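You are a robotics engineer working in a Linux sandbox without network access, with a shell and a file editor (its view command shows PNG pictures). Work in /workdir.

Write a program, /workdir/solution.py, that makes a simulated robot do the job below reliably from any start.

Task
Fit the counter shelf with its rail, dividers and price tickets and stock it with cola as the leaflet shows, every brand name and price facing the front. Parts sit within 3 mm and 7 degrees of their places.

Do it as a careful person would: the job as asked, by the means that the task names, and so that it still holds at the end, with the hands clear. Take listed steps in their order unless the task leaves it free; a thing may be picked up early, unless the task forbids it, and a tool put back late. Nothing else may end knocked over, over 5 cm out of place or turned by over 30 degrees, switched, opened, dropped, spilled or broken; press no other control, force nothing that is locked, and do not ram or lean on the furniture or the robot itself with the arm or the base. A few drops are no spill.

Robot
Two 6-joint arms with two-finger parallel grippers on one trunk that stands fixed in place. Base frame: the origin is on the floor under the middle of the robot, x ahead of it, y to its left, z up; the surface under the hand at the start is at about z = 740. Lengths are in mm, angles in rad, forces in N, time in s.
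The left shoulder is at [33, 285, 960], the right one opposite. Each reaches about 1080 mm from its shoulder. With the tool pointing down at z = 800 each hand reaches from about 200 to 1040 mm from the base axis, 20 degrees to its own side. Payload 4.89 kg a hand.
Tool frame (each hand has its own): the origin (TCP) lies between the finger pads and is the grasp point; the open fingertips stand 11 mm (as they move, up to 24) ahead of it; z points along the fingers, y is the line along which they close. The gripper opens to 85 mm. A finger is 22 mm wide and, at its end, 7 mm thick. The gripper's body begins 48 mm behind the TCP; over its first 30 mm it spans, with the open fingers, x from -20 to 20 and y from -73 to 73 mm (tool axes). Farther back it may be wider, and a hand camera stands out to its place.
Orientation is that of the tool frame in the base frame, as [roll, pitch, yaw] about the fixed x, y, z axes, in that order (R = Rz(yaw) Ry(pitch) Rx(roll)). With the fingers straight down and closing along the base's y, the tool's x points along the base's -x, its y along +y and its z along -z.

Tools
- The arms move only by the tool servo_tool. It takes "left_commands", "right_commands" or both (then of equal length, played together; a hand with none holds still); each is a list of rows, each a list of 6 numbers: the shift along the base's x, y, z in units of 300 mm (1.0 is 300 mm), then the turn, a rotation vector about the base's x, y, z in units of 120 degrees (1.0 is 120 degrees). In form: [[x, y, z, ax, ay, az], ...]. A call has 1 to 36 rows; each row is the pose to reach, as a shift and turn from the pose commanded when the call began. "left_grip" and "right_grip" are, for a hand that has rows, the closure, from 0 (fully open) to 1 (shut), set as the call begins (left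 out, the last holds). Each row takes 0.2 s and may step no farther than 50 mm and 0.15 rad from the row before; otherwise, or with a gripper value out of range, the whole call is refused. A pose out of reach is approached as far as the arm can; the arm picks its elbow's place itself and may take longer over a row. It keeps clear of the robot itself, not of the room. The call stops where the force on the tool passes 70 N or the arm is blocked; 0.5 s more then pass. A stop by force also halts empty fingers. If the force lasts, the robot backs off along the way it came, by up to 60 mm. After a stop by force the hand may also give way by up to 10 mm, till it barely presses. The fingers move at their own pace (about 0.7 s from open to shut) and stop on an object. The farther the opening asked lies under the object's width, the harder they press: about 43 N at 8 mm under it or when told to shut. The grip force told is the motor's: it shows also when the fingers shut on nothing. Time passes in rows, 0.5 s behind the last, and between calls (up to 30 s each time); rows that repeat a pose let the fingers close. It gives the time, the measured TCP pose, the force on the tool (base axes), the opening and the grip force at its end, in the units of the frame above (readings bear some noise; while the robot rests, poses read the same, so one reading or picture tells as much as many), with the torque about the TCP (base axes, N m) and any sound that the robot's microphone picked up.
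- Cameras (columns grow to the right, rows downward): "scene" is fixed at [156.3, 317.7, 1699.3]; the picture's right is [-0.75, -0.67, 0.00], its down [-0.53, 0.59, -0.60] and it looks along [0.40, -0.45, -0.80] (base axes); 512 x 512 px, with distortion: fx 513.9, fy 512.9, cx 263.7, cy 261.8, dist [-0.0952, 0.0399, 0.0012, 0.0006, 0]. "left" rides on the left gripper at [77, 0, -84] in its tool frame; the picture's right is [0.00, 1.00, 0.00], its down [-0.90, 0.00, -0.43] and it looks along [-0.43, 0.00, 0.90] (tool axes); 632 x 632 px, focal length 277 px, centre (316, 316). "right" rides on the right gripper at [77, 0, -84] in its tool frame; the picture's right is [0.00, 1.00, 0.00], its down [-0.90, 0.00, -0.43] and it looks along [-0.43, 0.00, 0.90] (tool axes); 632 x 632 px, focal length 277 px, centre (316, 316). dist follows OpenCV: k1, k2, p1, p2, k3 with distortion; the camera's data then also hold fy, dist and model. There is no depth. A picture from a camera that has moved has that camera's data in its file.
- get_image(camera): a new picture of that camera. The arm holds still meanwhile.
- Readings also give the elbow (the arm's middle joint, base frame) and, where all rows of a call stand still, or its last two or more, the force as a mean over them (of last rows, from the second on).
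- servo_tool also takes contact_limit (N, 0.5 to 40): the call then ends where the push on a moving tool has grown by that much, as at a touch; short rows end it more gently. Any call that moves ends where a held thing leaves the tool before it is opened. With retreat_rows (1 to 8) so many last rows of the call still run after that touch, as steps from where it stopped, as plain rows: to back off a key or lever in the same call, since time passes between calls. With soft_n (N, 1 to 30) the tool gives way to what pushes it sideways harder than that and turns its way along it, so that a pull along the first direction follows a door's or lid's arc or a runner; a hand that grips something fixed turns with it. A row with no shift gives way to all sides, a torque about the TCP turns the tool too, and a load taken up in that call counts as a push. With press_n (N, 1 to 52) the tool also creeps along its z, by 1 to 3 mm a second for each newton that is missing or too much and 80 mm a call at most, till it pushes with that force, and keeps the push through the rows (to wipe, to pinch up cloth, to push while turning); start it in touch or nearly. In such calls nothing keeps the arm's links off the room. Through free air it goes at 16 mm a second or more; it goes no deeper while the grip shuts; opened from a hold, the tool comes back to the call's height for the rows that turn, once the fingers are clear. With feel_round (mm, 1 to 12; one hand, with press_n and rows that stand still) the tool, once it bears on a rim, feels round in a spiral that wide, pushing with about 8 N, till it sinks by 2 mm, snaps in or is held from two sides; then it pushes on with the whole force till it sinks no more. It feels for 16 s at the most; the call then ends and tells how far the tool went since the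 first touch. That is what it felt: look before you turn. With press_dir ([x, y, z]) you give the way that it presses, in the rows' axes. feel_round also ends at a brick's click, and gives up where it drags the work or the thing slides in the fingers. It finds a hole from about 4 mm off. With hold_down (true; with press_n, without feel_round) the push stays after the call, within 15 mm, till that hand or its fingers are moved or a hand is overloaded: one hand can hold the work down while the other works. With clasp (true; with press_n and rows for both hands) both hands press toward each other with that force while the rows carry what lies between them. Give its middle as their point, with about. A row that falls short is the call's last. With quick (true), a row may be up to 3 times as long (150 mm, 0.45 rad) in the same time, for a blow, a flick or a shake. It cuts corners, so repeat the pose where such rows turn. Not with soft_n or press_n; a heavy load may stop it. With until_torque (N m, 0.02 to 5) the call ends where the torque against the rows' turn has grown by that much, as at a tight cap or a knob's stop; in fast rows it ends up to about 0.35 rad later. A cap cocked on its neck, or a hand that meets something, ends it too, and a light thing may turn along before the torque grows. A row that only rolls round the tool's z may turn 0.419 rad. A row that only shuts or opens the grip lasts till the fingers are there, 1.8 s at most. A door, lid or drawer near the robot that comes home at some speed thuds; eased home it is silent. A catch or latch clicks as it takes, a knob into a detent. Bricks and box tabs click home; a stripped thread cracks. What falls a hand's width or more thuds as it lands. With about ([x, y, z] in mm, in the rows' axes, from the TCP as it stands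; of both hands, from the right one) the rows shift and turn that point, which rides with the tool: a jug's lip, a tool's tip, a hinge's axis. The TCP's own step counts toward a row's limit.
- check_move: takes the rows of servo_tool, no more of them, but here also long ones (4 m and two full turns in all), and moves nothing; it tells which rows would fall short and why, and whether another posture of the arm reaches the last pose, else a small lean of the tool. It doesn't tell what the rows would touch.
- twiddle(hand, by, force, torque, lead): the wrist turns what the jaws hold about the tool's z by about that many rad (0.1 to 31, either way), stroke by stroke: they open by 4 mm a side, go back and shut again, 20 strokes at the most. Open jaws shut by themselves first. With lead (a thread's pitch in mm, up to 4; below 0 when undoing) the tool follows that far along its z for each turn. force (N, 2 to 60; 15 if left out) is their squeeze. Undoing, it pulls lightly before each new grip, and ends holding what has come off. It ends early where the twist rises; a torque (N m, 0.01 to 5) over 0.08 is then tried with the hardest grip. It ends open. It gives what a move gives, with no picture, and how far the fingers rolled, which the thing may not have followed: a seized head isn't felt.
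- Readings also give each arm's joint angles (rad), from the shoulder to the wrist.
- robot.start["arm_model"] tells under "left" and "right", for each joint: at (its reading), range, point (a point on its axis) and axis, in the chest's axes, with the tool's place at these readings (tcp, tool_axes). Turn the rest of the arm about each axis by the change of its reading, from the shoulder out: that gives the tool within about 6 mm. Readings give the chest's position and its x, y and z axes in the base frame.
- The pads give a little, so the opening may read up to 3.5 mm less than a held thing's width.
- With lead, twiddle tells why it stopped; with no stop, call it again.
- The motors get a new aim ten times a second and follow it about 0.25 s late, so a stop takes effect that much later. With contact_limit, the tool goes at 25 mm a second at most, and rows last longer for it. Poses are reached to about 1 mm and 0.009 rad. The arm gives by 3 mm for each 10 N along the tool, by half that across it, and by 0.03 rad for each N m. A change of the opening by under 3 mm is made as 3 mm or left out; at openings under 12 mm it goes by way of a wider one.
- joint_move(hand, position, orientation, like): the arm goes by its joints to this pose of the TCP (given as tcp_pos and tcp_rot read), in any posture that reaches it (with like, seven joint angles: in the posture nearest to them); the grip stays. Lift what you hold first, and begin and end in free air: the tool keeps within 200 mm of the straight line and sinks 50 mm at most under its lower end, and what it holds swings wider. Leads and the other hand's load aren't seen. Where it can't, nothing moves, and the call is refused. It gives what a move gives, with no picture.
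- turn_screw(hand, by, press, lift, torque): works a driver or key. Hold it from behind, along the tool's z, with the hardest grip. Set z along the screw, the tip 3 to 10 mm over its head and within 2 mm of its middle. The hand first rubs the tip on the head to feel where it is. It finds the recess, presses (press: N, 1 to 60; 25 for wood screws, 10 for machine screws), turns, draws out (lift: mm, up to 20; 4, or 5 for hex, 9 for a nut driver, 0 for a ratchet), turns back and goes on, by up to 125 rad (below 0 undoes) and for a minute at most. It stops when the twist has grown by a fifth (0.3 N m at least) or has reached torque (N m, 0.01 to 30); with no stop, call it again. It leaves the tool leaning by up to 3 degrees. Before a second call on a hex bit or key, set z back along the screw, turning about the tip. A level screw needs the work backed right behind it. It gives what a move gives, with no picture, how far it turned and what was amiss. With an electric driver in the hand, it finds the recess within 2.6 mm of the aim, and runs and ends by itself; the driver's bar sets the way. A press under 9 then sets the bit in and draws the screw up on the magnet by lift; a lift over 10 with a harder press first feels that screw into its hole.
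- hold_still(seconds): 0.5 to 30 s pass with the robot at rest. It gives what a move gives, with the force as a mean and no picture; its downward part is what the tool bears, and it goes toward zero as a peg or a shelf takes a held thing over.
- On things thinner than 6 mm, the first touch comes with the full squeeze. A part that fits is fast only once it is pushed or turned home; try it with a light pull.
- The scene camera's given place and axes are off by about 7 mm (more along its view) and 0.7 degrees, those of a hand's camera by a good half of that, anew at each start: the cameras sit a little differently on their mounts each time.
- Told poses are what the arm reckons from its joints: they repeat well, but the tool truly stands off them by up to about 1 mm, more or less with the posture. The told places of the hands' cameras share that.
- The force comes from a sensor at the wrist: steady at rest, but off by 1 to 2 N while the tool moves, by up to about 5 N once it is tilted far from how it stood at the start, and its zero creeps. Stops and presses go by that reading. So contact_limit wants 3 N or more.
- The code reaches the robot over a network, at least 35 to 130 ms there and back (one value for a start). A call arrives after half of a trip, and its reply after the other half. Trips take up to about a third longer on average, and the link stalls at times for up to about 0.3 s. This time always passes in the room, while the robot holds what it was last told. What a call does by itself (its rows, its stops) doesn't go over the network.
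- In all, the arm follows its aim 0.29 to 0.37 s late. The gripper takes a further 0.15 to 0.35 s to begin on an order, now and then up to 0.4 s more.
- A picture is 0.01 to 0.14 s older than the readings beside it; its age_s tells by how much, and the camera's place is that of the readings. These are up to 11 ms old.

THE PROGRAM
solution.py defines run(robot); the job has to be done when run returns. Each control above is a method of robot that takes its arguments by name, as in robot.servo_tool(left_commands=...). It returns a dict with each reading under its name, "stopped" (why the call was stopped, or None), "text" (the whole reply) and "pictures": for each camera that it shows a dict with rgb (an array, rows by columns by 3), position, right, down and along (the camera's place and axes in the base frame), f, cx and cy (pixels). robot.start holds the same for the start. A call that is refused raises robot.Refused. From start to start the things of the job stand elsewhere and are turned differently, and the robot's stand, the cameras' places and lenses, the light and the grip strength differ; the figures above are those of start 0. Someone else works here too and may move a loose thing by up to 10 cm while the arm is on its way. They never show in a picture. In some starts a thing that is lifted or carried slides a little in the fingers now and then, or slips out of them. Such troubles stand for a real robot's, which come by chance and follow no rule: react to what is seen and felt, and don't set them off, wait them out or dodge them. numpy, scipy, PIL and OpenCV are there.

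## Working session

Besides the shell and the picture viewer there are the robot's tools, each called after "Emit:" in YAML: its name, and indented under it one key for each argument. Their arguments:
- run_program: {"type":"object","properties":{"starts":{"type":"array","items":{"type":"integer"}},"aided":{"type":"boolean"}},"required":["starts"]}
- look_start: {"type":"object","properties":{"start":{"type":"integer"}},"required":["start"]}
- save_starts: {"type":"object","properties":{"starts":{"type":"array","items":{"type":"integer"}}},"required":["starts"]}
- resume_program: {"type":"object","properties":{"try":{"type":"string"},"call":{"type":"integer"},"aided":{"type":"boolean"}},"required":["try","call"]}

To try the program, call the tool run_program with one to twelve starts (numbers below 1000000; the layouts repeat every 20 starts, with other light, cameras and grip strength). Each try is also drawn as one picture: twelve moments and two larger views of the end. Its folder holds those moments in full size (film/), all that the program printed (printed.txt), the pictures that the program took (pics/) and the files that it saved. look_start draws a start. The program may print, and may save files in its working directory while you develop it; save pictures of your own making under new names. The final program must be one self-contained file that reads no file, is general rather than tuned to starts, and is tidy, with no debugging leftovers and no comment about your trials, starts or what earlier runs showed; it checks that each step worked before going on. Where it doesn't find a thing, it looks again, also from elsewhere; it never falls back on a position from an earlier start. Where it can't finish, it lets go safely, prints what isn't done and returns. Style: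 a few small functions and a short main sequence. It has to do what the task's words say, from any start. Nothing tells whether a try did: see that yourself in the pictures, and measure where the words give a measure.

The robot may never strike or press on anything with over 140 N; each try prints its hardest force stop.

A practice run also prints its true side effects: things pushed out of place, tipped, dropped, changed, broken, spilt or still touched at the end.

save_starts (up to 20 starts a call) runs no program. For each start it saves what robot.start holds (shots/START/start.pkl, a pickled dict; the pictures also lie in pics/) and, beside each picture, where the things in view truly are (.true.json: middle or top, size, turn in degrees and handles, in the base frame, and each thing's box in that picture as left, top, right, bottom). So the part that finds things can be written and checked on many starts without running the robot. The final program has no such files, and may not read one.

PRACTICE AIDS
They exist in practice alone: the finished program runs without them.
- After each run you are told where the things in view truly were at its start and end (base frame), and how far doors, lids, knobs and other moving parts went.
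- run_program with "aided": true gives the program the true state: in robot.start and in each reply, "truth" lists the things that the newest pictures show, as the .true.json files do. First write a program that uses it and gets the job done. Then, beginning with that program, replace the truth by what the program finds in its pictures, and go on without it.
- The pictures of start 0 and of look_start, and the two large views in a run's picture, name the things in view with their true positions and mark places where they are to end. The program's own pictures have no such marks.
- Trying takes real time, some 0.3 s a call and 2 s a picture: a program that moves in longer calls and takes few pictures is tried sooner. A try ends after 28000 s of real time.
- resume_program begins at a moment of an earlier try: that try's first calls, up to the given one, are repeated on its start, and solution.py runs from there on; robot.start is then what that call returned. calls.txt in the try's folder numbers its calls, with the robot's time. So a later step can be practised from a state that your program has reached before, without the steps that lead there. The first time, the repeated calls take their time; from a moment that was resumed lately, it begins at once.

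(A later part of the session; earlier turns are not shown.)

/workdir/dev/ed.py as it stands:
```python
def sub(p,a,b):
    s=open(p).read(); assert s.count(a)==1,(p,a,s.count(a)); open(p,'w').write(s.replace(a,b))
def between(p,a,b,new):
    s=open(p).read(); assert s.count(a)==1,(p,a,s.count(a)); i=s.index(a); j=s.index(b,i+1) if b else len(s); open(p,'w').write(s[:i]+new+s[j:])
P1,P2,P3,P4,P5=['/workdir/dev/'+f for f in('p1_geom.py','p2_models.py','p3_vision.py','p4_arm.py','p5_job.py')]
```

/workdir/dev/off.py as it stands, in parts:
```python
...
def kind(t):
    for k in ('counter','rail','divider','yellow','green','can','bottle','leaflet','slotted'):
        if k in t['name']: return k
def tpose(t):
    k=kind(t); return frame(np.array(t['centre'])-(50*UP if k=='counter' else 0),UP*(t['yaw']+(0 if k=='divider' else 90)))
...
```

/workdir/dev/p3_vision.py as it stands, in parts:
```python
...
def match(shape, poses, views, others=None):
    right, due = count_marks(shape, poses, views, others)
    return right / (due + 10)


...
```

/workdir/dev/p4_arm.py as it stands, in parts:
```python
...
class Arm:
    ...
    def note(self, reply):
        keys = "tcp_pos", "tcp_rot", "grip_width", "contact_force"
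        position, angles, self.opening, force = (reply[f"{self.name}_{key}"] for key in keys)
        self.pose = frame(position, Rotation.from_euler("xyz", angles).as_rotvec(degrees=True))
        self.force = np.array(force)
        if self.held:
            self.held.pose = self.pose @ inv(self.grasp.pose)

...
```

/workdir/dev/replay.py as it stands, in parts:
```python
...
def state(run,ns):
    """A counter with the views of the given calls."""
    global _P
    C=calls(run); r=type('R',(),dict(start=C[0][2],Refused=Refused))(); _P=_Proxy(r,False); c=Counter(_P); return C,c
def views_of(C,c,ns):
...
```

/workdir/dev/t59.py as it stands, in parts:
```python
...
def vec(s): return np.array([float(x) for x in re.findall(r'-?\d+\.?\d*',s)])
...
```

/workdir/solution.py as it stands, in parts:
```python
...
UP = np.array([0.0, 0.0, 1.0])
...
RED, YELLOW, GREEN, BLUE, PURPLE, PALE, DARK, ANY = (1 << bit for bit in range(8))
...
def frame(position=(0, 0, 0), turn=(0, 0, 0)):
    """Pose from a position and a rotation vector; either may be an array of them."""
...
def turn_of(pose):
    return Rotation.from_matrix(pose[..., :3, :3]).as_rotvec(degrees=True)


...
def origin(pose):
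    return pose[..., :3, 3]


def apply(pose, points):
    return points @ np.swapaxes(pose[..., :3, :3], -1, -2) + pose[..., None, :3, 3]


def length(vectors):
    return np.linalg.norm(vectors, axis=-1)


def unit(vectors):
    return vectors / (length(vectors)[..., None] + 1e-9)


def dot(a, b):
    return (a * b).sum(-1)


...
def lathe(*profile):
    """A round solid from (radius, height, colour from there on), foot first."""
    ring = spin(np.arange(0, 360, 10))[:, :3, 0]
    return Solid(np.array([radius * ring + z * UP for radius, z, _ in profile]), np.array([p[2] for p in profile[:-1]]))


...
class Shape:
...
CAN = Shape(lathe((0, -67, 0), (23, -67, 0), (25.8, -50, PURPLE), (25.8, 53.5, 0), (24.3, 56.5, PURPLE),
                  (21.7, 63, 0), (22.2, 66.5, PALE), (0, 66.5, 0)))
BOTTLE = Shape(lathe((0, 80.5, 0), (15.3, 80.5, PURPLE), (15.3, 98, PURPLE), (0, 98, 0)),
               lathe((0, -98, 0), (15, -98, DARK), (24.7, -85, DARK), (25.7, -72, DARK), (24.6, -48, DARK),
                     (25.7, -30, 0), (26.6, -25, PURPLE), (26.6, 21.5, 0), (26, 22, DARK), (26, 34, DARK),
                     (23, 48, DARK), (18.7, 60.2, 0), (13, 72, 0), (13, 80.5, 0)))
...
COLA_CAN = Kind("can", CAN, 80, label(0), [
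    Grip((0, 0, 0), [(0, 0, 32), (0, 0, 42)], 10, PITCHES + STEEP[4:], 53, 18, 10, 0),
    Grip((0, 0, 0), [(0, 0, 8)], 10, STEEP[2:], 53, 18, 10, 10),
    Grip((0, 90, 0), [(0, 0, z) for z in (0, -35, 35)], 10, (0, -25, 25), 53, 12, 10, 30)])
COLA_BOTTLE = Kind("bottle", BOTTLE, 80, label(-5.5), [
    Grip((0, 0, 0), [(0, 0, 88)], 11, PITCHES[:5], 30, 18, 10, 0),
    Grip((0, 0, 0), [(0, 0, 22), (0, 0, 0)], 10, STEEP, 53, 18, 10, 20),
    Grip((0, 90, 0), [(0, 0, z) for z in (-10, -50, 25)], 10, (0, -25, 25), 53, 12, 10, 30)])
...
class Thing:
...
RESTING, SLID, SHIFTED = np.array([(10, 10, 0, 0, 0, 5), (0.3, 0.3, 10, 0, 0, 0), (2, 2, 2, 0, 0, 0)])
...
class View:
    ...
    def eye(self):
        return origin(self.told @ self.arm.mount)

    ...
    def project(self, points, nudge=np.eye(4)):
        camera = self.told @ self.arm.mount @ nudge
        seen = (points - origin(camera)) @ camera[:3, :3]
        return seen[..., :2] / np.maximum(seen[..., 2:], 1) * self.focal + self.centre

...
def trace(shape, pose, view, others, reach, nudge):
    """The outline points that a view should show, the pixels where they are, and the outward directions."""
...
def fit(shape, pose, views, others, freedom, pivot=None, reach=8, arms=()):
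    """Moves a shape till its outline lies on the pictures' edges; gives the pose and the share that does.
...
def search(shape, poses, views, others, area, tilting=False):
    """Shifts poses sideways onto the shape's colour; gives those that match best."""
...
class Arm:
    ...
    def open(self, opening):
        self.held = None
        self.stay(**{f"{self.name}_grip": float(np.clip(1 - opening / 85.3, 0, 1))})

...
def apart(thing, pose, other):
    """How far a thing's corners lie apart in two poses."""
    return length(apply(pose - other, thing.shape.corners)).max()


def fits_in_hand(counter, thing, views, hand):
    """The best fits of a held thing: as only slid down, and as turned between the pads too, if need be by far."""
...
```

Emit:
run_program:
  starts: [120,121,122,123,124,125,126,127,132,134,149,151]

```text
start 120: the program ran to its end; ended at 1740 s after 1190 calls; force stops 0; side effects: none; picture: runs/030_start120/film.png
truly, at the start (base frame, mm): front rail middle [469.0, -161.0, 770.0], turned -91.0 degrees; shelf divider middle [435.0, -68.0, 778.0], turned -91.0 degrees; shelf divider middle [432.0, -252.0, 778.0], turned -91.0 degrees; shelf divider middle [399.0, -59.0, 778.0], turned -91.0 degrees; yellow price ticket middle [395.0, -299.0, 773.0], turned -91.0 degrees; green price ticket middle [396.0, -204.0, 773.0], turned -91.0 degrees; small cola bottle middle [830.0, 90.0, 838.0], turned -47.0 degrees; small cola bottle middle [653.0, 291.0, 838.0], turned -5.0 degrees; small cola bottle middle [662.0, 147.0, 838.0], turned 72.0 degrees; small cola bottle middle [555.0, 102.0, 838.0], turned 8.0 degrees; slim cola can middle [596.0, -453.0, 807.0], turned 164.0 degrees; slim cola can middle [677.0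, -598.0, 807.0], turned -122.0 degrees; slim cola can middle [742.0, -407.0, 807.0], turned 18.0 degrees; slim cola can middle [447.0, -584.0, 807.0], turned -39.0 degrees; counter shelf middle [627.0, -150.0, 790.0], turned -90.0 degrees; slotted block middle [433.0, -160.0, 750.0], turned -91.0 degrees
truly, at the end (base frame, mm): front rail middle [582.0, -149.0, 792.0], turned -90.0 degrees; shelf divider middle [648.0, -64.0, 800.0], turned -180.0 degrees; shelf divider middle [648.0, -150.0, 800.0], turned 180.0 degrees; shelf divider middle [649.0, -236.0, 800.0], turned 0.0 degrees; yellow price ticket middle [548.0, -64.0, 771.0], turned -90.0 degrees; green price ticket middle [548.0, -236.0, 771.0], turned -90.0 degrees; small cola bottle middle [617.0, -107.0, 868.0], turned -90.0 degrees; small cola bottle middle [617.0, -20.0, 868.0], turned -90.0 degrees; small cola bottle middle [678.0, -21.0, 868.0], turned -89.0 degrees; small cola bottle middle [679.0, -106.0, 868.0], turned -90.0 degrees; slim cola can middle [677.0, -193.0, 837.0], turned -88.0 degrees; slim cola can middle [677.0, -278.0, 837.0], turned -90.0 degrees; slim cola can middle [618.0, -193.0, 837.0], turned -89.0 degrees; slim cola can middle [617.0, -278.0, 837.0], turned -90.0 degrees
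Looking again: the divider slipped out.
Looking again: the can slipped out.
Looking again: the can slipped out.
Looking again: the left arm did not get there (stopped in row 1 (right hand): the held thing left the tool; the commanded pose is now the measured one).
Looking again: the bottle slipped out.
The shelf is fitted and stocked.

start 121: the program ran to its end; ended at 1018 s after 769 calls; force stops 0; side effects: none; picture: runs/030_start121/film.png
truly, at the start (base frame, mm): front rail middle [376.0, 28.0, 770.0], turned -92.0 degrees; shelf divider middle [344.0, 122.0, 778.0], turned -92.0 degrees; shelf divider middle [337.0, -62.0, 778.0], turned -92.0 degrees; shelf divider middle [308.0, 131.0, 778.0], turned -92.0 degrees; yellow price ticket middle [299.0, -109.0, 773.0], turned -92.0 degrees; green price ticket middle [302.0, -14.0, 773.0], turned -92.0 degrees; small cola bottle middle [682.0, 313.0, 838.0], turned 76.0 degrees; small cola bottle middle [694.0, 151.0, 838.0], turned 142.0 degrees; small cola bottle middle [602.0, 386.0, 838.0], turned 4.0 degrees; small cola bottle middle [519.0, 263.0, 838.0], turned -75.0 degrees; slim cola can middle [614.0, -279.0, 807.0], turned 41.0 degrees; slim cola can middle [639.0, -394.0, 807.0], turned 44.0 degrees; slim cola can middle [340.0, -280.0, 807.0], turned 17.0 degrees; slim cola can middle [485.0, -419.0, 807.0], turned -102.0 degrees; counter shelf middle [527.0, 0.0, 790.0], turned -90.0 degrees; leaflet middle [885.0, -5.0, 873.0], turned -86.0 degrees
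truly, at the end (base frame, mm): front rail middle [482.0, 0.0, 792.0], turned -90.0 degrees; shelf divider middle [547.0, 86.0, 800.0], turned 0.0 degrees; shelf divider middle [548.0, 0.0, 800.0], turned -180.0 degrees; shelf divider middle [548.0, -86.0, 800.0], turned -180.0 degrees; yellow price ticket middle [448.0, 86.0, 771.0], turned -90.0 degrees; green price ticket middle [448.0, -85.0, 771.0], turned -90.0 degrees; small cola bottle middle [518.0, 44.0, 868.0], turned -89.0 degrees; small cola bottle middle [578.0, 43.0, 868.0], turned -89.0 degrees; small cola bottle middle [518.0, 129.0, 868.0], turned -89.0 degrees; small cola bottle middle [577.0, 129.0, 868.0], turned -90.0 degrees; slim cola can middle [577.0, -44.0, 837.0], turned -90.0 degrees; slim cola can middle [577.0, -129.0, 837.0], turned -90.0 degrees; slim cola can middle [517.0, -43.0, 837.0], turned -90.0 degrees; slim cola can middle [517.0, -129.0, 837.0], turned -90.0 degrees
The shelf is fitted and stocked.

start 122: the program ran to its end; ended at 1074 s after 756 calls; force stops 0; side effects: none; picture: runs/030_start122/film.png
truly, at the start (base frame, mm): front rail middle [542.0, -44.0, 770.0], turned -84.0 degrees; shelf divider middle [497.0, 44.0, 778.0], turned -84.0 degrees; shelf divider middle [516.0, -139.0, 778.0], turned -84.0 degrees; shelf divider middle [460.0, 48.0, 778.0], turned -84.0 degrees; yellow price ticket middle [485.0, -191.0, 773.0], turned -84.0 degrees; green price ticket middle [475.0, -96.0, 773.0], turned -84.0 degrees; small cola bottle middle [765.0, 340.0, 838.0], turned 100.0 degrees; small cola bottle middle [873.0, 123.0, 838.0], turned 47.0 degrees; small cola bottle middle [639.0, 268.0, 838.0], turned 93.0 degrees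; small cola bottle middle [546.0, 184.0, 838.0], turned -178.0 degrees; slim cola can middle [872.0, -286.0, 807.0], turned 47.0 degrees; slim cola can middle [508.0, -427.0, 807.0], turned 111.0 degrees; slim cola can middle [636.0, -495.0, 807.0], turned 162.0 degrees; slim cola can middle [660.0, -361.0, 807.0], turned -70.0 degrees; counter shelf middle [677.0, -100.0, 790.0], turned -90.0 degrees; slotted block middle [506.0, -48.0, 750.0], turned -84.0 degrees
truly, at the end (base frame, mm): front rail middle [632.0, -100.0, 792.0], turned -90.0 degrees; shelf divider middle [698.0, -14.0, 800.0], turned 0.0 degrees; shelf divider middle [698.0, -100.0, 800.0], turned 180.0 degrees; shelf divider middle [698.0, -186.0, 800.0], turned -180.0 degrees; yellow price ticket middle [598.0, -14.0, 771.0], turned -90.0 degrees; green price ticket middle [598.0, -186.0, 771.0], turned -90.0 degrees; small cola bottle middle [669.0, 30.0, 868.0], turned -90.0 degrees; small cola bottle middle [728.0, -56.0, 868.0], turned -89.0 degrees; small cola bottle middle [668.0, -57.0, 868.0], turned -90.0 degrees; small cola bottle middle [728.0, 30.0, 868.0], turned -90.0 degrees; slim cola can middle [728.0, -143.0, 837.0], turned -89.0 degrees; slim cola can middle [668.0, -143.0, 837.0], turned -89.0 degrees; slim cola can middle [667.0, -229.0, 837.0], turned -88.0 degrees; slim cola can middle [727.0, -229.0, 837.0], turned -90.0 degrees
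The shelf is fitted and stocked.

start 123: the program ran to its end; ended at 1046 s after 790 calls; force stops 0; side effects: none; picture: runs/030_start123/film.png
truly, at the start (base frame, mm): front rail middle [539.0, -160.0, 770.0], turned -86.0 degrees; shelf divider middle [497.0, -70.0, 778.0], turned -86.0 degrees; shelf divider middle [510.0, -254.0, 778.0], turned -86.0 degrees; shelf divider middle [460.0, -65.0, 778.0], turned -86.0 degrees; yellow price ticket middle [477.0, -304.0, 773.0], turned -86.0 degrees; green price ticket middle [470.0, -210.0, 773.0], turned -86.0 degrees; small cola bottle middle [874.0, 142.0, 838.0], turned 135.0 degrees; small cola bottle middle [832.0, 240.0, 838.0], turned -39.0 degrees; small cola bottle middle [846.0, 364.0, 838.0], turned -3.0 degrees; small cola bottle middle [565.0, 388.0, 838.0], turned 89.0 degrees; slim cola can middle [523.0, -402.0, 807.0], turned 136.0 degrees; slim cola can middle [777.0, -476.0, 807.0], turned 162.0 degrees; slim cola can middle [842.0, -252.0, 807.0], turned -122.0 degrees; slim cola can middle [730.0, -291.0, 807.0], turned -109.0 degrees; slotted block middle [503.0, -162.0, 750.0], turned -86.0 degrees; counter shelf middle [677.0, -50.0, 790.0], turned -90.0 degrees
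truly, at the end (base frame, mm): front rail middle [632.0, -49.0, 792.0], turned -90.0 degrees; shelf divider middle [698.0, 36.0, 800.0], turned 0.0 degrees; shelf divider middle [698.0, -136.0, 800.0], turned 180.0 degrees; shelf divider middle [698.0, -50.0, 800.0], turned -180.0 degrees; yellow price ticket middle [598.0, 36.0, 771.0], turned -90.0 degrees; green price ticket middle [598.0, -136.0, 771.0], turned -90.0 degrees; small cola bottle middle [727.0, -7.0, 868.0], turned -89.0 degrees; small cola bottle middle [729.0, 79.0, 868.0], turned -92.0 degrees; small cola bottle middle [669.0, 79.0, 868.0], turned -89.0 degrees; small cola bottle middle [667.0, -7.0, 868.0], turned -92.0 degrees; slim cola can middle [668.0, -93.0, 837.0], turned -89.0 degrees; slim cola can middle [668.0, -179.0, 837.0], turned -89.0 degrees; slim cola can middle [728.0, -93.0, 837.0], turned -90.0 degrees; slim cola can middle [727.0, -179.0, 837.0], turned -89.0 degrees
Looking again: the shelf is not where it seemed.
The shelf is fitted and stocked.

start 124: the program ran to its end; ended at 1001 s after 751 calls; force stops 0; side effects: none; picture: runs/030_start124/film.png
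truly, at the start (base frame, mm): front rail middle [574.0, 62.0, 770.0], turned -89.0 degrees; shelf divider middle [537.0, 153.0, 778.0], turned -89.0 degrees; shelf divider middle [540.0, -31.0, 778.0], turned -89.0 degrees; shelf divider middle [501.0, 161.0, 778.0], turned -89.0 degrees; yellow price ticket middle [505.0, -79.0, 773.0], turned -89.0 degrees; green price ticket middle [503.0, 16.0, 773.0], turned -89.0 degrees; small cola bottle middle [881.0, 338.0, 838.0], turned 179.0 degrees; small cola bottle middle [631.0, 313.0, 838.0], turned 155.0 degrees; small cola bottle middle [762.0, 299.0, 838.0], turned 29.0 degrees; small cola bottle middle [620.0, 432.0, 838.0], turned -2.0 degrees; slim cola can middle [886.0, 27.0, 807.0], turned -121.0 degrees; slim cola can middle [525.0, -210.0, 807.0], turned -51.0 degrees; slim cola can middle [783.0, -306.0, 807.0], turned -172.0 degrees; slim cola can middle [907.0, -299.0, 807.0], turned 88.0 degrees; slotted block middle [538.0, 61.0, 750.0], turned -89.0 degrees; counter shelf middle [727.0, 50.0, 790.0], turned -90.0 degrees
truly, at the end (base frame, mm): front rail middle [683.0, 51.0, 792.0], turned -90.0 degrees; shelf divider middle [748.0, 136.0, 800.0], turned 0.0 degrees; shelf divider middle [748.0, 50.0, 800.0], turned 0.0 degrees; shelf divider middle [748.0, -36.0, 800.0], turned -180.0 degrees; yellow price ticket middle [648.0, 136.0, 771.0], turned -90.0 degrees; green price ticket middle [648.0, -35.0, 771.0], turned -90.0 degrees; small cola bottle middle [777.0, 179.0, 868.0], turned -90.0 degrees; small cola bottle middle [718.0, 93.0, 868.0], turned -89.0 degrees; small cola bottle middle [778.0, 93.0, 868.0], turned -90.0 degrees; small cola bottle middle [718.0, 180.0, 868.0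], turned -90.0 degrees; slim cola can middle [778.0, 8.0, 837.0], turned -88.0 degrees; slim cola can middle [718.0, 7.0, 837.0], turned -89.0 degrees; slim cola can middle [777.0, -79.0, 837.0], turned -89.0 degrees; slim cola can middle [717.0, -80.0, 837.0], turned -90.0 degrees
The shelf is fitted and stocked.

start 125: the program ran to its end; ended at 2001 s after 1379 calls; force stops 0; side effects: none; picture: runs/030_start125/film.png
truly, at the start (base frame, mm): front rail middle [398.0, 6.0, 770.0], turned -88.0 degrees; shelf divider middle [358.0, 97.0, 778.0], turned -88.0 degrees; shelf divider middle [366.0, -87.0, 778.0], turned -88.0 degrees; shelf divider middle [322.0, 103.0, 778.0], turned -88.0 degrees; yellow price ticket middle [332.0, -136.0, 773.0], turned -88.0 degrees; green price ticket middle [328.0, -42.0, 773.0], turned -88.0 degrees; small cola bottle middle [716.0, -71.0, 838.0], turned 115.0 degrees; small cola bottle middle [516.0, 279.0, 838.0], turned 109.0 degrees; small cola bottle middle [710.0, 42.0, 838.0], turned -44.0 degrees; small cola bottle middle [411.0, 344.0, 838.0], turned 43.0 degrees; slim cola can middle [681.0, -521.0, 807.0], turned 87.0 degrees; slim cola can middle [597.0, -314.0, 807.0], turned 88.0 degrees; slim cola can middle [330.0, -248.0, 807.0], turned -129.0 degrees; slim cola can middle [476.0, -426.0, 807.0], turned -25.0 degrees; counter shelf middle [527.0, -50.0, 790.0], turned -90.0 degrees; leaflet middle [879.0, -83.0, 873.0], turned -88.0 degrees
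truly, at the end (base frame, mm): front rail middle [482.0, -50.0, 792.0], turned -90.0 degrees; shelf divider middle [548.0, 36.0, 800.0], turned 0.0 degrees; shelf divider middle [548.0, -50.0, 800.0], turned 180.0 degrees; shelf divider middle [548.0, -136.0, 800.0], turned 180.0 degrees; yellow price ticket middle [448.0, 36.0, 771.0], turned -90.0 degrees; green price ticket middle [448.0, -136.0, 771.0], turned -90.0 degrees; small cola bottle middle [578.0, -7.0, 868.0], turned -89.0 degrees; small cola bottle middle [518.0, -6.0, 868.0], turned -88.0 degrees; small cola bottle middle [578.0, 79.0, 868.0], turned -90.0 degrees; small cola bottle middle [517.0, 79.0, 868.0], turned -90.0 degrees; slim cola can middle [516.0, -179.0, 837.0], turned -89.0 degrees; slim cola can middle [578.0, -92.0, 837.0], turned -88.0 degrees; slim cola can middle [576.0, -178.0, 837.0], turned -89.0 degrees; slim cola can middle [517.0, -92.0, 837.0], turned -90.0 degrees
Looking again: the can slipped out.
Looking again: the bottle slipped out.
Looking again: the can slipped out.
Looking again: the bottle slipped out.
The shelf is fitted and stocked.

start 126: the program ran to its end; ended at 1189 s after 826 calls; force stops 0; side effects: none; picture: runs/030_start126/film.png
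truly, at the start (base frame, mm): front rail middle [588.0, -49.0, 770.0], turned -83.0 degrees; shelf divider middle [540.0, 38.0, 778.0], turned -83.0 degrees; shelf divider middle [564.0, -145.0, 778.0], turned -83.0 degrees; shelf divider middle [503.0, 41.0, 778.0], turned -83.0 degrees; yellow price ticket middle [534.0, -197.0, 773.0], turned -83.0 degrees; green price ticket middle [522.0, -103.0, 773.0], turned -83.0 degrees; small cola bottle middle [885.0, 408.0, 838.0], turned -138.0 degrees; small cola bottle middle [729.0, 251.0, 838.0], turned -155.0 degrees; small cola bottle middle [880.0, 260.0, 838.0], turned 119.0 degrees; small cola bottle middle [655.0, 344.0, 838.0], turned 129.0 degrees; slim cola can middle [771.0, -246.0, 807.0], turned -6.0 degrees; slim cola can middle [602.0, -314.0, 807.0], turned -112.0 degrees; slim cola can middle [809.0, -373.0, 807.0], turned 103.0 degrees; slim cola can middle [655.0, -426.0, 807.0], turned 75.0 degrees; slotted block middle [552.0, -53.0, 750.0], turned -83.0 degrees; counter shelf middle [727.0, 0.0, 790.0], turned -90.0 degrees
truly, at the end (base frame, mm): front rail middle [682.0, 1.0, 792.0], turned -90.0 degrees; shelf divider middle [748.0, 86.0, 800.0], turned 0.0 degrees; shelf divider middle [748.0, 0.0, 800.0], turned -180.0 degrees; shelf divider middle [749.0, -86.0, 800.0], turned 180.0 degrees; yellow price ticket middle [648.0, 86.0, 771.0], turned -90.0 degrees; green price ticket middle [648.0, -86.0, 771.0], turned -90.0 degrees; small cola bottle middle [718.0, 129.0, 868.0], turned -90.0 degrees; small cola bottle middle [779.0, 44.0, 868.0], turned -88.0 degrees; small cola bottle middle [778.0, 129.0, 868.0], turned -90.0 degrees; small cola bottle middle [717.0, 43.0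, 868.0], turned -89.0 degrees; slim cola can middle [777.0, -44.0, 837.0], turned -89.0 degrees; slim cola can middle [718.0, -43.0, 837.0], turned -88.0 degrees; slim cola can middle [777.0, -130.0, 837.0], turned -89.0 degrees; slim cola can middle [717.0, -129.0, 837.0], turned -90.0 degrees
Looking again: the bottle slipped out.
The shelf is fitted and stocked.

start 127: the program ran to its end; ended at 1382 s after 990 calls; force stops 0; side effects: none; picture: runs/030_start127/film.png
truly, at the start (base frame, mm): front rail middle [428.0, -45.0, 770.0], turned -85.0 degrees; shelf divider middle [385.0, 44.0, 778.0], turned -85.0 degrees; shelf divider middle [400.0, -140.0, 778.0], turned -85.0 degrees; shelf divider middle [348.0, 49.0, 778.0], turned -85.0 degrees; yellow price ticket middle [368.0, -191.0, 773.0], turned -85.0 degrees; green price ticket middle [360.0, -96.0, 773.0], turned -85.0 degrees; small cola bottle middle [592.0, 184.0, 838.0], turned -164.0 degrees; small cola bottle middle [710.0, 292.0, 838.0], turned 73.0 degrees; small cola bottle middle [416.0, 186.0, 838.0], turned 164.0 degrees; small cola bottle middle [407.0, 286.0, 838.0], turned -106.0 degrees; slim cola can middle [558.0, -333.0, 807.0], turned 82.0 degrees; slim cola can middle [577.0, -539.0, 807.0], turned 97.0 degrees; slim cola can middle [475.0, -429.0, 807.0], turned 112.0 degrees; slim cola can middle [422.0, -314.0, 807.0], turned 138.0 degrees; counter shelf middle [577.0, -50.0, 790.0], turned -90.0 degrees; slotted block middle [392.0, -48.0, 750.0], turned -85.0 degrees
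truly, at the end (base frame, mm): front rail middle [532.0, -50.0, 792.0], turned -90.0 degrees; shelf divider middle [599.0, 36.0, 800.0], turned 0.0 degrees; shelf divider middle [597.0, -50.0, 800.0], turned -180.0 degrees; shelf divider middle [598.0, -136.0, 800.0], turned -180.0 degrees; yellow price ticket middle [499.0, 36.0, 771.0], turned -90.0 degrees; green price ticket middle [498.0, -136.0, 771.0], turned -91.0 degrees; small cola bottle middle [628.0, -7.0, 868.0], turned -90.0 degrees; small cola bottle middle [627.0, 79.0, 868.0], turned -89.0 degrees; small cola bottle middle [568.0, -8.0, 868.0], turned -90.0 degrees; small cola bottle middle [568.0, 79.0, 868.0], turned -90.0 degrees; slim cola can middle [628.0, -93.0, 837.0], turned -90.0 degrees; slim cola can middle [568.0, -179.0, 837.0], turned -90.0 degrees; slim cola can middle [568.0, -93.0, 837.0], turned -89.0 degrees; slim cola can middle [628.0, -178.0, 837.0], turned -89.0 degrees
Looking again: the divider slipped out.
Looking again: the bottle slipped out.
The shelf is fitted and stocked.

start 132: the program ran to its end; ended at 1190 s after 848 calls; force stops 0; side effects: none; picture: runs/030_start132/film.png
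truly, at the start (base frame, mm): front rail middle [436.0, -54.0, 770.0], turned -83.0 degrees; shelf divider middle [388.0, 33.0, 778.0], turned -83.0 degrees; shelf divider middle [412.0, -149.0, 778.0], turned -83.0 degrees; shelf divider middle [352.0, 36.0, 778.0], turned -83.0 degrees; yellow price ticket middle [382.0, -202.0, 773.0], turned -83.0 degrees; green price ticket middle [370.0, -107.0, 773.0], turned -83.0 degrees; small cola bottle middle [739.0, 268.0, 838.0], turned 89.0 degrees; small cola bottle middle [574.0, 355.0, 838.0], turned -156.0 degrees; small cola bottle middle [529.0, 241.0, 838.0], turned 25.0 degrees; small cola bottle middle [365.0, 281.0, 838.0], turned 113.0 degrees; slim cola can middle [430.0, -347.0, 807.0], turned 51.0 degrees; slim cola can middle [558.0, -363.0, 807.0], turned 86.0 degrees; slim cola can middle [537.0, -280.0, 807.0], turned 74.0 degrees; slim cola can middle [694.0, -329.0, 807.0], turned -55.0 degrees; leaflet middle [932.0, -111.0, 873.0], turned -85.0 degrees; counter shelf middle [577.0, 0.0, 790.0], turned -90.0 degrees
truly, at the end (base frame, mm): front rail middle [532.0, 0.0, 792.0], turned -90.0 degrees; shelf divider middle [598.0, 86.0, 800.0], turned -180.0 degrees; shelf divider middle [598.0, 0.0, 800.0], turned -180.0 degrees; shelf divider middle [598.0, -86.0, 800.0], turned 180.0 degrees; yellow price ticket middle [498.0, 86.0, 771.0], turned -90.0 degrees; green price ticket middle [498.0, -86.0, 771.0], turned -90.0 degrees; small cola bottle middle [628.0, 129.0, 868.0], turned -92.0 degrees; small cola bottle middle [569.0, 44.0, 868.0], turned -88.0 degrees; small cola bottle middle [628.0, 43.0, 868.0], turned -89.0 degrees; small cola bottle middle [568.0, 129.0, 868.0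], turned -89.0 degrees; slim cola can middle [567.0, -129.0, 837.0], turned -89.0 degrees; slim cola can middle [567.0, -42.0, 837.0], turned -88.0 degrees; slim cola can middle [627.0, -44.0, 837.0], turned -89.0 degrees; slim cola can middle [628.0, -129.0, 837.0], turned -88.0 degrees
Looking again: a divider has moved.
The shelf is fitted and stocked.

start 134: the program ran to its end; ended at 1028 s after 760 calls; force stops 0; side effects: none; picture: runs/030_start134/film.png
truly, at the start (base frame, mm): front rail middle [419.0, -42.0, 770.0], turned -92.0 degrees; shelf divider middle [386.0, 52.0, 778.0], turned -92.0 degrees; shelf divider middle [381.0, -132.0, 778.0], turned -92.0 degrees; shelf divider middle [351.0, 61.0, 778.0], turned -92.0 degrees; yellow price ticket middle [343.0, -179.0, 773.0], turned -92.0 degrees; green price ticket middle [346.0, -84.0, 773.0], turned -92.0 degrees; small cola bottle middle [648.0, 187.0, 838.0], turned -89.0 degrees; small cola bottle middle [753.0, 39.0, 838.0], turned -120.0 degrees; small cola bottle middle [532.0, 222.0, 838.0], turned -125.0 degrees; small cola bottle middle [663.0, 305.0, 838.0], turned 88.0 degrees; slim cola can middle [466.0, -396.0, 807.0], turned 73.0 degrees; slim cola can middle [629.0, -365.0, 807.0], turned -67.0 degrees; slim cola can middle [448.0, -516.0, 807.0], turned -62.0 degrees; slim cola can middle [774.0, -346.0, 807.0], turned -111.0 degrees; counter shelf middle [577.0, -100.0, 790.0], turned -90.0 degrees; leaflet middle [938.0, -132.0, 873.0], turned -86.0 degrees
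truly, at the end (base frame, mm): front rail middle [532.0, -99.0, 792.0], turned 90.0 degrees; shelf divider middle [598.0, -14.0, 800.0], turned 0.0 degrees; shelf divider middle [598.0, -100.0, 800.0], turned -180.0 degrees; shelf divider middle [598.0, -186.0, 800.0], turned 180.0 degrees; yellow price ticket middle [498.0, -14.0, 771.0], turned -90.0 degrees; green price ticket middle [498.0, -186.0, 771.0], turned -90.0 degrees; small cola bottle middle [628.0, 29.0, 868.0], turned -90.0 degrees; small cola bottle middle [629.0, -57.0, 868.0], turned -89.0 degrees; small cola bottle middle [568.0, -57.0, 868.0], turned -91.0 degrees; small cola bottle middle [568.0, 28.0, 868.0], turned -91.0 degrees; slim cola can middle [568.0, -143.0, 837.0], turned -90.0 degrees; slim cola can middle [629.0, -143.0, 837.0], turned -90.0 degrees; slim cola can middle [568.0, -229.0, 837.0], turned -89.0 degrees; slim cola can middle [627.0, -228.0, 837.0], turned -89.0 degrees
The shelf is fitted and stocked.

start 149: the program ran to its end; ended at 1366 s after 982 calls; force stops 0; side effects: none; picture: runs/030_start149/film.png
truly, at the start (base frame, mm): front rail middle [469.0, -103.0, 770.0], turned -91.0 degrees; shelf divider middle [434.0, -10.0, 778.0], turned -91.0 degrees; shelf divider middle [432.0, -194.0, 778.0], turned -91.0 degrees; shelf divider middle [398.0, -2.0, 778.0], turned -91.0 degrees; yellow price ticket middle [395.0, -242.0, 773.0], turned -91.0 degrees; green price ticket middle [396.0, -147.0, 773.0], turned -91.0 degrees; small cola bottle middle [800.0, 130.0, 838.0], turned 71.0 degrees; small cola bottle middle [421.0, 135.0, 838.0], turned 22.0 degrees; small cola bottle middle [501.0, 255.0, 838.0], turned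 93.0 degrees; small cola bottle middle [770.0, 45.0, 838.0], turned 89.0 degrees; slim cola can middle [675.0, -339.0, 807.0], turned -171.0 degrees; slim cola can middle [861.0, -336.0, 807.0], turned 108.0 degrees; slim cola can middle [772.0, -277.0, 807.0], turned -21.0 degrees; slim cola can middle [672.0, -520.0, 807.0], turned -69.0 degrees; counter shelf middle [627.0, -100.0, 790.0], turned -90.0 degrees; slotted block middle [433.0, -102.0, 750.0], turned -91.0 degrees
truly, at the end (base frame, mm): front rail middle [582.0, -99.0, 792.0], turned -90.0 degrees; shelf divider middle [648.0, -14.0, 800.0], turned -180.0 degrees; shelf divider middle [648.0, -100.0, 800.0], turned -180.0 degrees; shelf divider middle [649.0, -186.0, 800.0], turned -180.0 degrees; yellow price ticket middle [548.0, -13.0, 771.0], turned -90.0 degrees; green price ticket middle [548.0, -186.0, 771.0], turned -90.0 degrees; small cola bottle middle [678.0, 29.0, 868.0], turned -91.0 degrees; small cola bottle middle [620.0, -57.0, 868.0], turned -90.0 degrees; small cola bottle middle [619.0, 30.0, 868.0], turned -91.0 degrees; small cola bottle middle [678.0, -57.0, 868.0], turned -89.0 degrees; slim cola can middle [677.0, -228.0, 837.0], turned -88.0 degrees; slim cola can middle [617.0, -143.0, 837.0], turned -90.0 degrees; slim cola can middle [676.0, -144.0, 837.0], turned -90.0 degrees; slim cola can middle [618.0, -230.0, 837.0], turned -90.0 degrees
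Looking again: the rail is not where it was put.
Looking again: the can slipped out.
Looking again: the yellow ticket slipped out.
The shelf is fitted and stocked.

start 151: the program ran to its end; ended at 1092 s after 764 calls; force stops 0; side effects: none; picture: runs/030_start151/film.png
truly, at the start (base frame, mm): front rail middle [546.0, -51.0, 770.0], turned -91.0 degrees; shelf divider middle [512.0, 41.0, 778.0], turned -91.0 degrees; shelf divider middle [508.0, -143.0, 778.0], turned -91.0 degrees; shelf divider middle [476.0, 50.0, 778.0], turned -91.0 degrees; yellow price ticket middle [472.0, -190.0, 773.0], turned -91.0 degrees; green price ticket middle [473.0, -95.0, 773.0], turned -91.0 degrees; small cola bottle middle [662.0, 260.0, 838.0], turned -57.0 degrees; small cola bottle middle [860.0, 446.0, 838.0], turned 124.0 degrees; small cola bottle middle [842.0, 76.0, 838.0], turned -92.0 degrees; small cola bottle middle [806.0, 256.0, 838.0], turned -109.0 degrees; slim cola can middle [537.0, -336.0, 807.0], turned -70.0 degrees; slim cola can middle [783.0, -424.0, 807.0], turned 135.0 degrees; slim cola can middle [709.0, -344.0, 807.0], turned 89.0 degrees; slim cola can middle [786.0, -239.0, 807.0], turned 21.0 degrees; slotted block middle [510.0, -51.0, 750.0], turned -91.0 degrees; counter shelf middle [677.0, 0.0, 790.0], turned -90.0 degrees
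truly, at the end (base frame, mm): front rail middle [633.0, 1.0, 792.0], turned -90.0 degrees; shelf divider middle [698.0, 86.0, 800.0], turned -180.0 degrees; shelf divider middle [698.0, -86.0, 800.0], turned 180.0 degrees; shelf divider middle [698.0, 0.0, 800.0], turned 0.0 degrees; yellow price ticket middle [598.0, 86.0, 771.0], turned -90.0 degrees; green price ticket middle [598.0, -86.0, 771.0], turned -90.0 degrees; small cola bottle middle [728.0, 129.0, 868.0], turned -89.0 degrees; small cola bottle middle [669.0, 129.0, 868.0], turned -89.0 degrees; small cola bottle middle [728.0, 43.0, 868.0], turned -89.0 degrees; small cola bottle middle [669.0, 44.0, 868.0], turned -88.0 degrees; slim cola can middle [667.0, -44.0, 837.0], turned -91.0 degrees; slim cola can middle [667.0, -130.0, 837.0], turned -90.0 degrees; slim cola can middle [727.0, -129.0, 837.0], turned -90.0 degrees; slim cola can middle [727.0, -44.0, 837.0], turned -89.0 degrees
The shelf is fitted and stocked.
```

```bash
cd /workdir/dev; cp ../solution.py /tmp/solution_030.py; cat > t65.py <<'EOF'
exec(open("/workdir/dev/t62.py").read().split("def profile")[0])
rings=[]
for r in ('131','113','119','115','128'):
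    run='029_start'+r; C,c=state(run,None); ns=[i for i,x in enumerate(C) if x[0]=='get_image'][:14]; V=views_of(C,c,ns)
    s=[l for l in open(f'/workdir/runs/{run}/log.txt') if 'SURVEYED' in l][0]
    for a,m in zip(c.arms,re.findall(r"'(\[.*?\]) r(\[.*?\])'",s)): a.mount=frame(vec(m[0]),vec(m[1]))
    W=[Thing(KD[kind(t)].shape,tpose(t),KD[kind(t)]) for t in _P.truth if kind(t) in KD]
    for th in W:
        if th.kind is not COLA_BOTTLE: continue
        O=[o for o in W if o is not th]; p=fit(BOTTLE,th.pose,V,O,RESTING)[0]
        for v in V:
            e=v.eye-origin(p); el=np.degrees(np.arctan2(e[2],length(e[:2])))
            if length(e)>480: continue
            pts,px,out=trace(BOTTLE,p,v,O,3,np.eye(4)); w=apply(p,pts)
            if len(pts)<50: continue
            res=dot(px-v.project(w),out)*length(w-v.eye)/v.focal*(unit(w-v.eye)@(v.told@v.arm.mount)[:3,2])**1.5
            up=np.sign(dot(v.project(w+UP)-v.project(w),out))
            s=(w-origin(p))@unit(e*[1,1,0])/np.maximum(length(pts[:,:2]),1)
            for z in np.unique(BOTTLE.corners[:,2].round(2)):
                m=(abs(pts[:,2]-z)<.01)&((s>.7) if z<98 else (s<-.7))
                if np.isfinite(res[m]).sum()>3: rings.append((z,el,np.nanmedian((res*up)[m])))
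rings=np.array(rings)
for z in np.unique(rings[:,0]):
    print(z,[ (lo,int(m.sum()),np.percentile(rings[m,2],[25,50,75]).round(1).tolist()) for lo,hi in((25,45),(45,60),(60,75)) for m in [(rings[:,0]==z)&(rings[:,1]>=lo)&(rings[:,1]<hi)] if m.sum()>3])
EOF
python t65.py; cat > t66.py <<'EOF'
exec(open("/workdir/dev/t62.py").read().split("def profile")[0])
for q in Q:
    l=[l for l in open(f"/workdir/runs/{q['run']}/log.txt") if l.startswith('[%d '%q['n']) and 'measure' in l][0]
    q['true']=origin(q['pose'])-vec(re.search(r'ERR (\[.*?\])',l)[1])
MOUNT=np.eye(4); MOUNT[:3,:3]=Rotation.from_matrix(np.array([[0,1,0],[-.9,0,-.43],[-.43,0,.9]]).T).as_matrix(); MOUNT[:3,3]=[77,0,-84]
class CC:
    def besides(s,*a): return []
def bottle(d=0,r=0):
    return Shape(lathe((0, 80.5, 0), (15.3, 80.5, PURPLE), (15.3, 98, PURPLE), (0, 98, 0)),
               lathe((0, -98, 0), (15, -98, DARK), (24.7, -85, DARK), (25.7, -72, DARK), (24.6, -48, DARK), (25.7+r, -30+d, 0), (26.6+r, -25+d, PURPLE),
                     (26.6+r, 21.5+d/2, 0), (26+r, 22+d/2, DARK), (26, 34, DARK), (23, 48, DARK), (18.7+r, 60.2+d/2, 0), (13, 72, 0), (13, 80.5, 0)))
def ev(shape,K=COLA_BOTTLE):
    E=[]
    for q in Q:
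        if q['kind'] is K and q['held']:
            hand=q['views'][1].told@inv(MOUNT); t=Thing(shape,frame((*origin(hand)[:2],q['pose'][2,3])),K)
            a,b=fits_in_hand(CC(),t,q['views'],hand); E.append([*(origin(q['pose'])-q['true']),*(origin(a[0])-q['true']),*(origin(b[0])-q['true']),turn_of(b[0])[1],a[1],b[1],apart(t,a[0],b[0])])
    E=np.array(E); print(E.mean(0).round(2),'\n   sd',E.std(0).round(2))
if __name__=='__main__':
    ev(bottle()); ev(bottle(-1)); ev(bottle(0,.5)); ev(CAN,COLA_CAN)
EOF
python t66.py
```

```text
-98.0 []
-85.0 [(25, 17, [0.3, 0.6, 1.0]), (45, 27, [0.0, 0.3, 0.7]), (60, 16, [-0.7, -0.3, -0.2])]
-72.0 []
-48.0 []
-30.0 [(25, 36, [-0.5, -0.3, -0.1]), (45, 26, [-0.8, -0.6, -0.2]), (60, 12, [-1.5, -0.9, -0.7])]
-25.0 [(25, 34, [-1.0, -0.8, -0.4]), (45, 25, [-1.5, -0.7, -0.5]), (60, 14, [-1.4, -0.9, 0.0])]
21.5 [(25, 28, [-0.1, 0.2, 0.5]), (45, 22, [-0.3, 0.0, 0.4]), (60, 10, [-0.1, 0.4, 0.6])]
22.0 [(25, 21, [-0.8, -0.4, -0.1]), (45, 19, [-0.7, -0.5, -0.2]), (60, 14, [-1.0, -0.5, -0.1])]
34.0 []
60.2 [(25, 21, [-0.1, 0.0, 0.2]), (45, 17, [-0.2, -0.0, 0.2]), (60, 14, [-0.6, -0.2, -0.0])]
80.5 [(25, 14, [0.4, 0.6, 0.7]), (45, 15, [0.6, 0.7, 1.0]), (60, 14, [0.7, 1.0, 1.1])]
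98.0 [(45, 8, [0.1, 0.4, 0.7]), (60, 12, [0.3, 0.4, 0.5])]
[ 0.56 -0.11 -0.31 -0.43  0.18  0.3  -0.28 -0.18 -0.05  0.27  0.36  0.4   2.17] 
   sd [0.35 0.4  0.31 0.82 0.57 0.63 0.54 0.59 0.43 0.52 0.05 0.03 0.97]
[ 0.56 -0.11 -0.31 -0.39  0.19  0.64  0.13 -0.01  0.24 -0.03  0.36  0.4   2.02] 
   sd [0.35 0.4  0.31 0.81 0.57 0.64 0.54 0.54 0.42 0.47 0.05 0.03 0.9 ]
[ 0.56 -0.11 -0.31 -0.26  0.19  0.47  0.43  0.07 -0.22  0.16  0.34  0.4   2.17] 
   sd [0.35 0.4  0.31 0.88 0.59 0.65 0.5  0.49 0.4  0.46 0.05 0.03 1.01]
[ 0.35 -0.06 -0.05  0.33  0.52  0.15  0.09  0.33  0.23  0.13  0.52  0.55  1.37] 
   sd [0.46 0.85 0.38 0.6  0.7  0.46 0.54 0.68 0.58 0.32 0.03 0.03 0.7 ]
```

```bash
cd /workdir/dev; cat > t67.py <<'EOF'
exec(open("/workdir/dev/t66.py").read().split("def bottle(")[0])
for run in sorted({q['run'] for q in Q}):
    C,c=state(run,None); L=open(f'/workdir/runs/{run}/log.txt').read().split('\n'); ns=[i for i,x in enumerate(C) if x[0]=='get_image']
    qs=[q for q in Q if q['run']==run and q['held']]
    need=sorted({*[min(n for n in ns if C[n][1]['camera']==h) for h in('left','right')],*[[k for k in ns if k<=q['n']][-3] for q in qs]})
    V=dict(zip(need,views_of(C,c,need))); s=[l for l in L if 'SURVEYED' in l][0]
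    for a,m in zip(c.arms,re.findall(r"'(\[.*?\]) r(\[.*?\])'",s)): a.mount=frame(vec(m[0]),vec(m[1]))
    for q in qs:
        i=[i for i,l in enumerate(L) if l.startswith('[%d '%q['n']) and 'measure' in l][0]; m=re.match(r'\[(\d+) .*taken (\[.*?\]) r(\[.*?\]).*ERR (\[.*?\])',L[i-1])
        q['tv']=V[[k for k in ns if k<=q['n']][-3]]; a=q['tv'].arm; a.note(C[int(m[1])][2]); q['h0']=a.pose; q['p0']=frame(vec(m[2]),vec(m[3])); q['t0']=vec(m[2])-vec(m[4])
        a.note([x for x in C[:q['n']] if x[0]=='servo_tool' and a.name+'_commands' in x[1]][-1][2]); q['h1']=a.pose
def ev(shape,K=COLA_BOTTLE):
    E=[]
    for q in Q:
        if q['kind'] is K and q['held']:
            p=fit(shape,frame(q['t0'],turn_of(q['p0'])),[q['tv']],[],0.3*RESTING,reach=12)[0]; t=Thing(shape,q['h1']@inv(q['h0'])@p,K)
            a,b=fits_in_hand(CC(),t,q['views'],q['h1']); E.append([(origin(p)-q['t0'])@-q['h0'][:3,0],*(origin(t.pose)-q['true'])[:2],*(origin(a[0])-q['true']),*(origin(b[0])-q['true']),turn_of(a[0])[1],turn_of(b[0])[1],a[1],b[1]])
    E=np.array(E); print('     ',E.mean(0).round(2),'\n   sd',E.std(0).round(2))
def bottle(z30=-30,z25=-25,z22=22,z80=80.5,r=0,rc=15.3):
    return Shape(lathe((0, z80, 0), (rc, z80, PURPLE), (rc, 98, PURPLE), (0, 98, 0)),
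               lathe((0, -98, 0), (15, -98, DARK), (24.7, -85, DARK), (25.7, -72, DARK), (24.6, -48, DARK), (25.7+r, z30, 0), (26.6+r, z25, PURPLE),
                     (26.6+r, 21.5, 0), (26+r, z22, DARK), (26+r, 34, DARK), (23+r, 48, DARK), (18.7+r, 60.2, 0), (13, 72, 0), (13, z80, 0)))
OLD = Shape(lathe((0, 80.5, 0), (15.3, 80.5, PURPLE), (15.3, 98, PURPLE), (0, 98, 0)),
               lathe((0, -98, 0), (24, -98, DARK), (26.8, -75, DARK), (26.8, -28, 0), (26.8, -25, PURPLE),
                     (26.8, 19.5, 0), (27.1, 22, DARK), (27.1, 36, DARK), (24.8, 48, DARK), (19.5, 60.2, 0),
                     (13, 72, 0), (13, 80.5, 0)))
if __name__=='__main__':
    print('take | prior xy | plain xyz | free xyz | pitch plain free | scores')
    ev(OLD); ev(bottle()); ev(bottle(-30.8,-26,21.6,81.3)); ev(bottle(-30.8,-26,21.6,80.5,.2)); ev(CAN,COLA_CAN)
EOF
python t67.py
```

```text
take | prior xy | plain xyz | free xyz | pitch plain free | scores
      [ 0.42  0.4   0.01  0.6  -0.03 -0.32  0.15 -0.57 -0.69  0.16  0.81  0.29  0.32] 
   sd [0.39 0.37 0.47 0.37 0.4  0.35 0.56 0.65 0.4  0.28 0.5  0.03 0.03]
      [-0.28 -0.29  0.05 -0.25  0.03  0.02 -0.22 -0.15 -0.04  0.16  0.22  0.35  0.36] 
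   sd [0.43 0.41 0.62 0.39 0.48 0.37 0.6  0.57 0.44 0.28 0.6  0.04 0.03]
      [-0.23 -0.25  0.04 -0.18  0.03  0.03  0.15 -0.01 -0.01  0.16 -0.08  0.41  0.43] 
   sd [0.43 0.39 0.62 0.39 0.47 0.4  0.59 0.52 0.47 0.28 0.51 0.04 0.03]
      [-0.11 -0.12  0.02 -0.05  0.04  0.12  0.33  0.06  0.05  0.16 -0.1   0.36  0.39] 
   sd [0.42 0.39 0.58 0.4  0.46 0.38 0.56 0.53 0.44 0.28 0.53 0.04 0.03]
      [ 0.35  0.44  0.09  0.34 -0.02  0.04  0.05  0.27  0.24  0.07  0.15  0.53  0.55] 
   sd [0.53 0.49 0.85 0.49 0.86 0.38 0.56 0.65 0.49 0.22 0.3  0.04 0.03]
```

```bash
cd /workdir/dev; cat > /tmp/e4.py <<'EOF'
from ed import *
between(P2, 'BOTTLE = Shape(lathe((0, 80.5', '\n# A can as it is', '''BOTTLE = Shape(lathe((0, 81.3, 0), (15.3, 81.3, PURPLE), (15.3, 98, PURPLE), (0, 98, 0)),
               lathe((0, -98, 0), (15, -98, DARK), (24.7, -85, DARK), (25.7, -72, DARK), (24.6, -48, DARK),
                     (25.7, -30.8, 0), (26.6, -26, PURPLE), (26.6, 21.5, 0), (26, 21.6, DARK), (26, 34, DARK),
                     (23, 48, DARK), (18.7, 60.2, 0), (13, 72, 0), (13, 81.3, 0)))
''')
EOF
PYTHONPATH=. python /tmp/e4.py; cd ..; cat dev/p[1-5]_*.py > solution.py; python -c "import solution"; awk 'length>120' solution.py | wc -l; mkdir -p /tmp/bak31; cp dev/p[1-5]_*.py /tmp/bak31/
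```

```text
0
```

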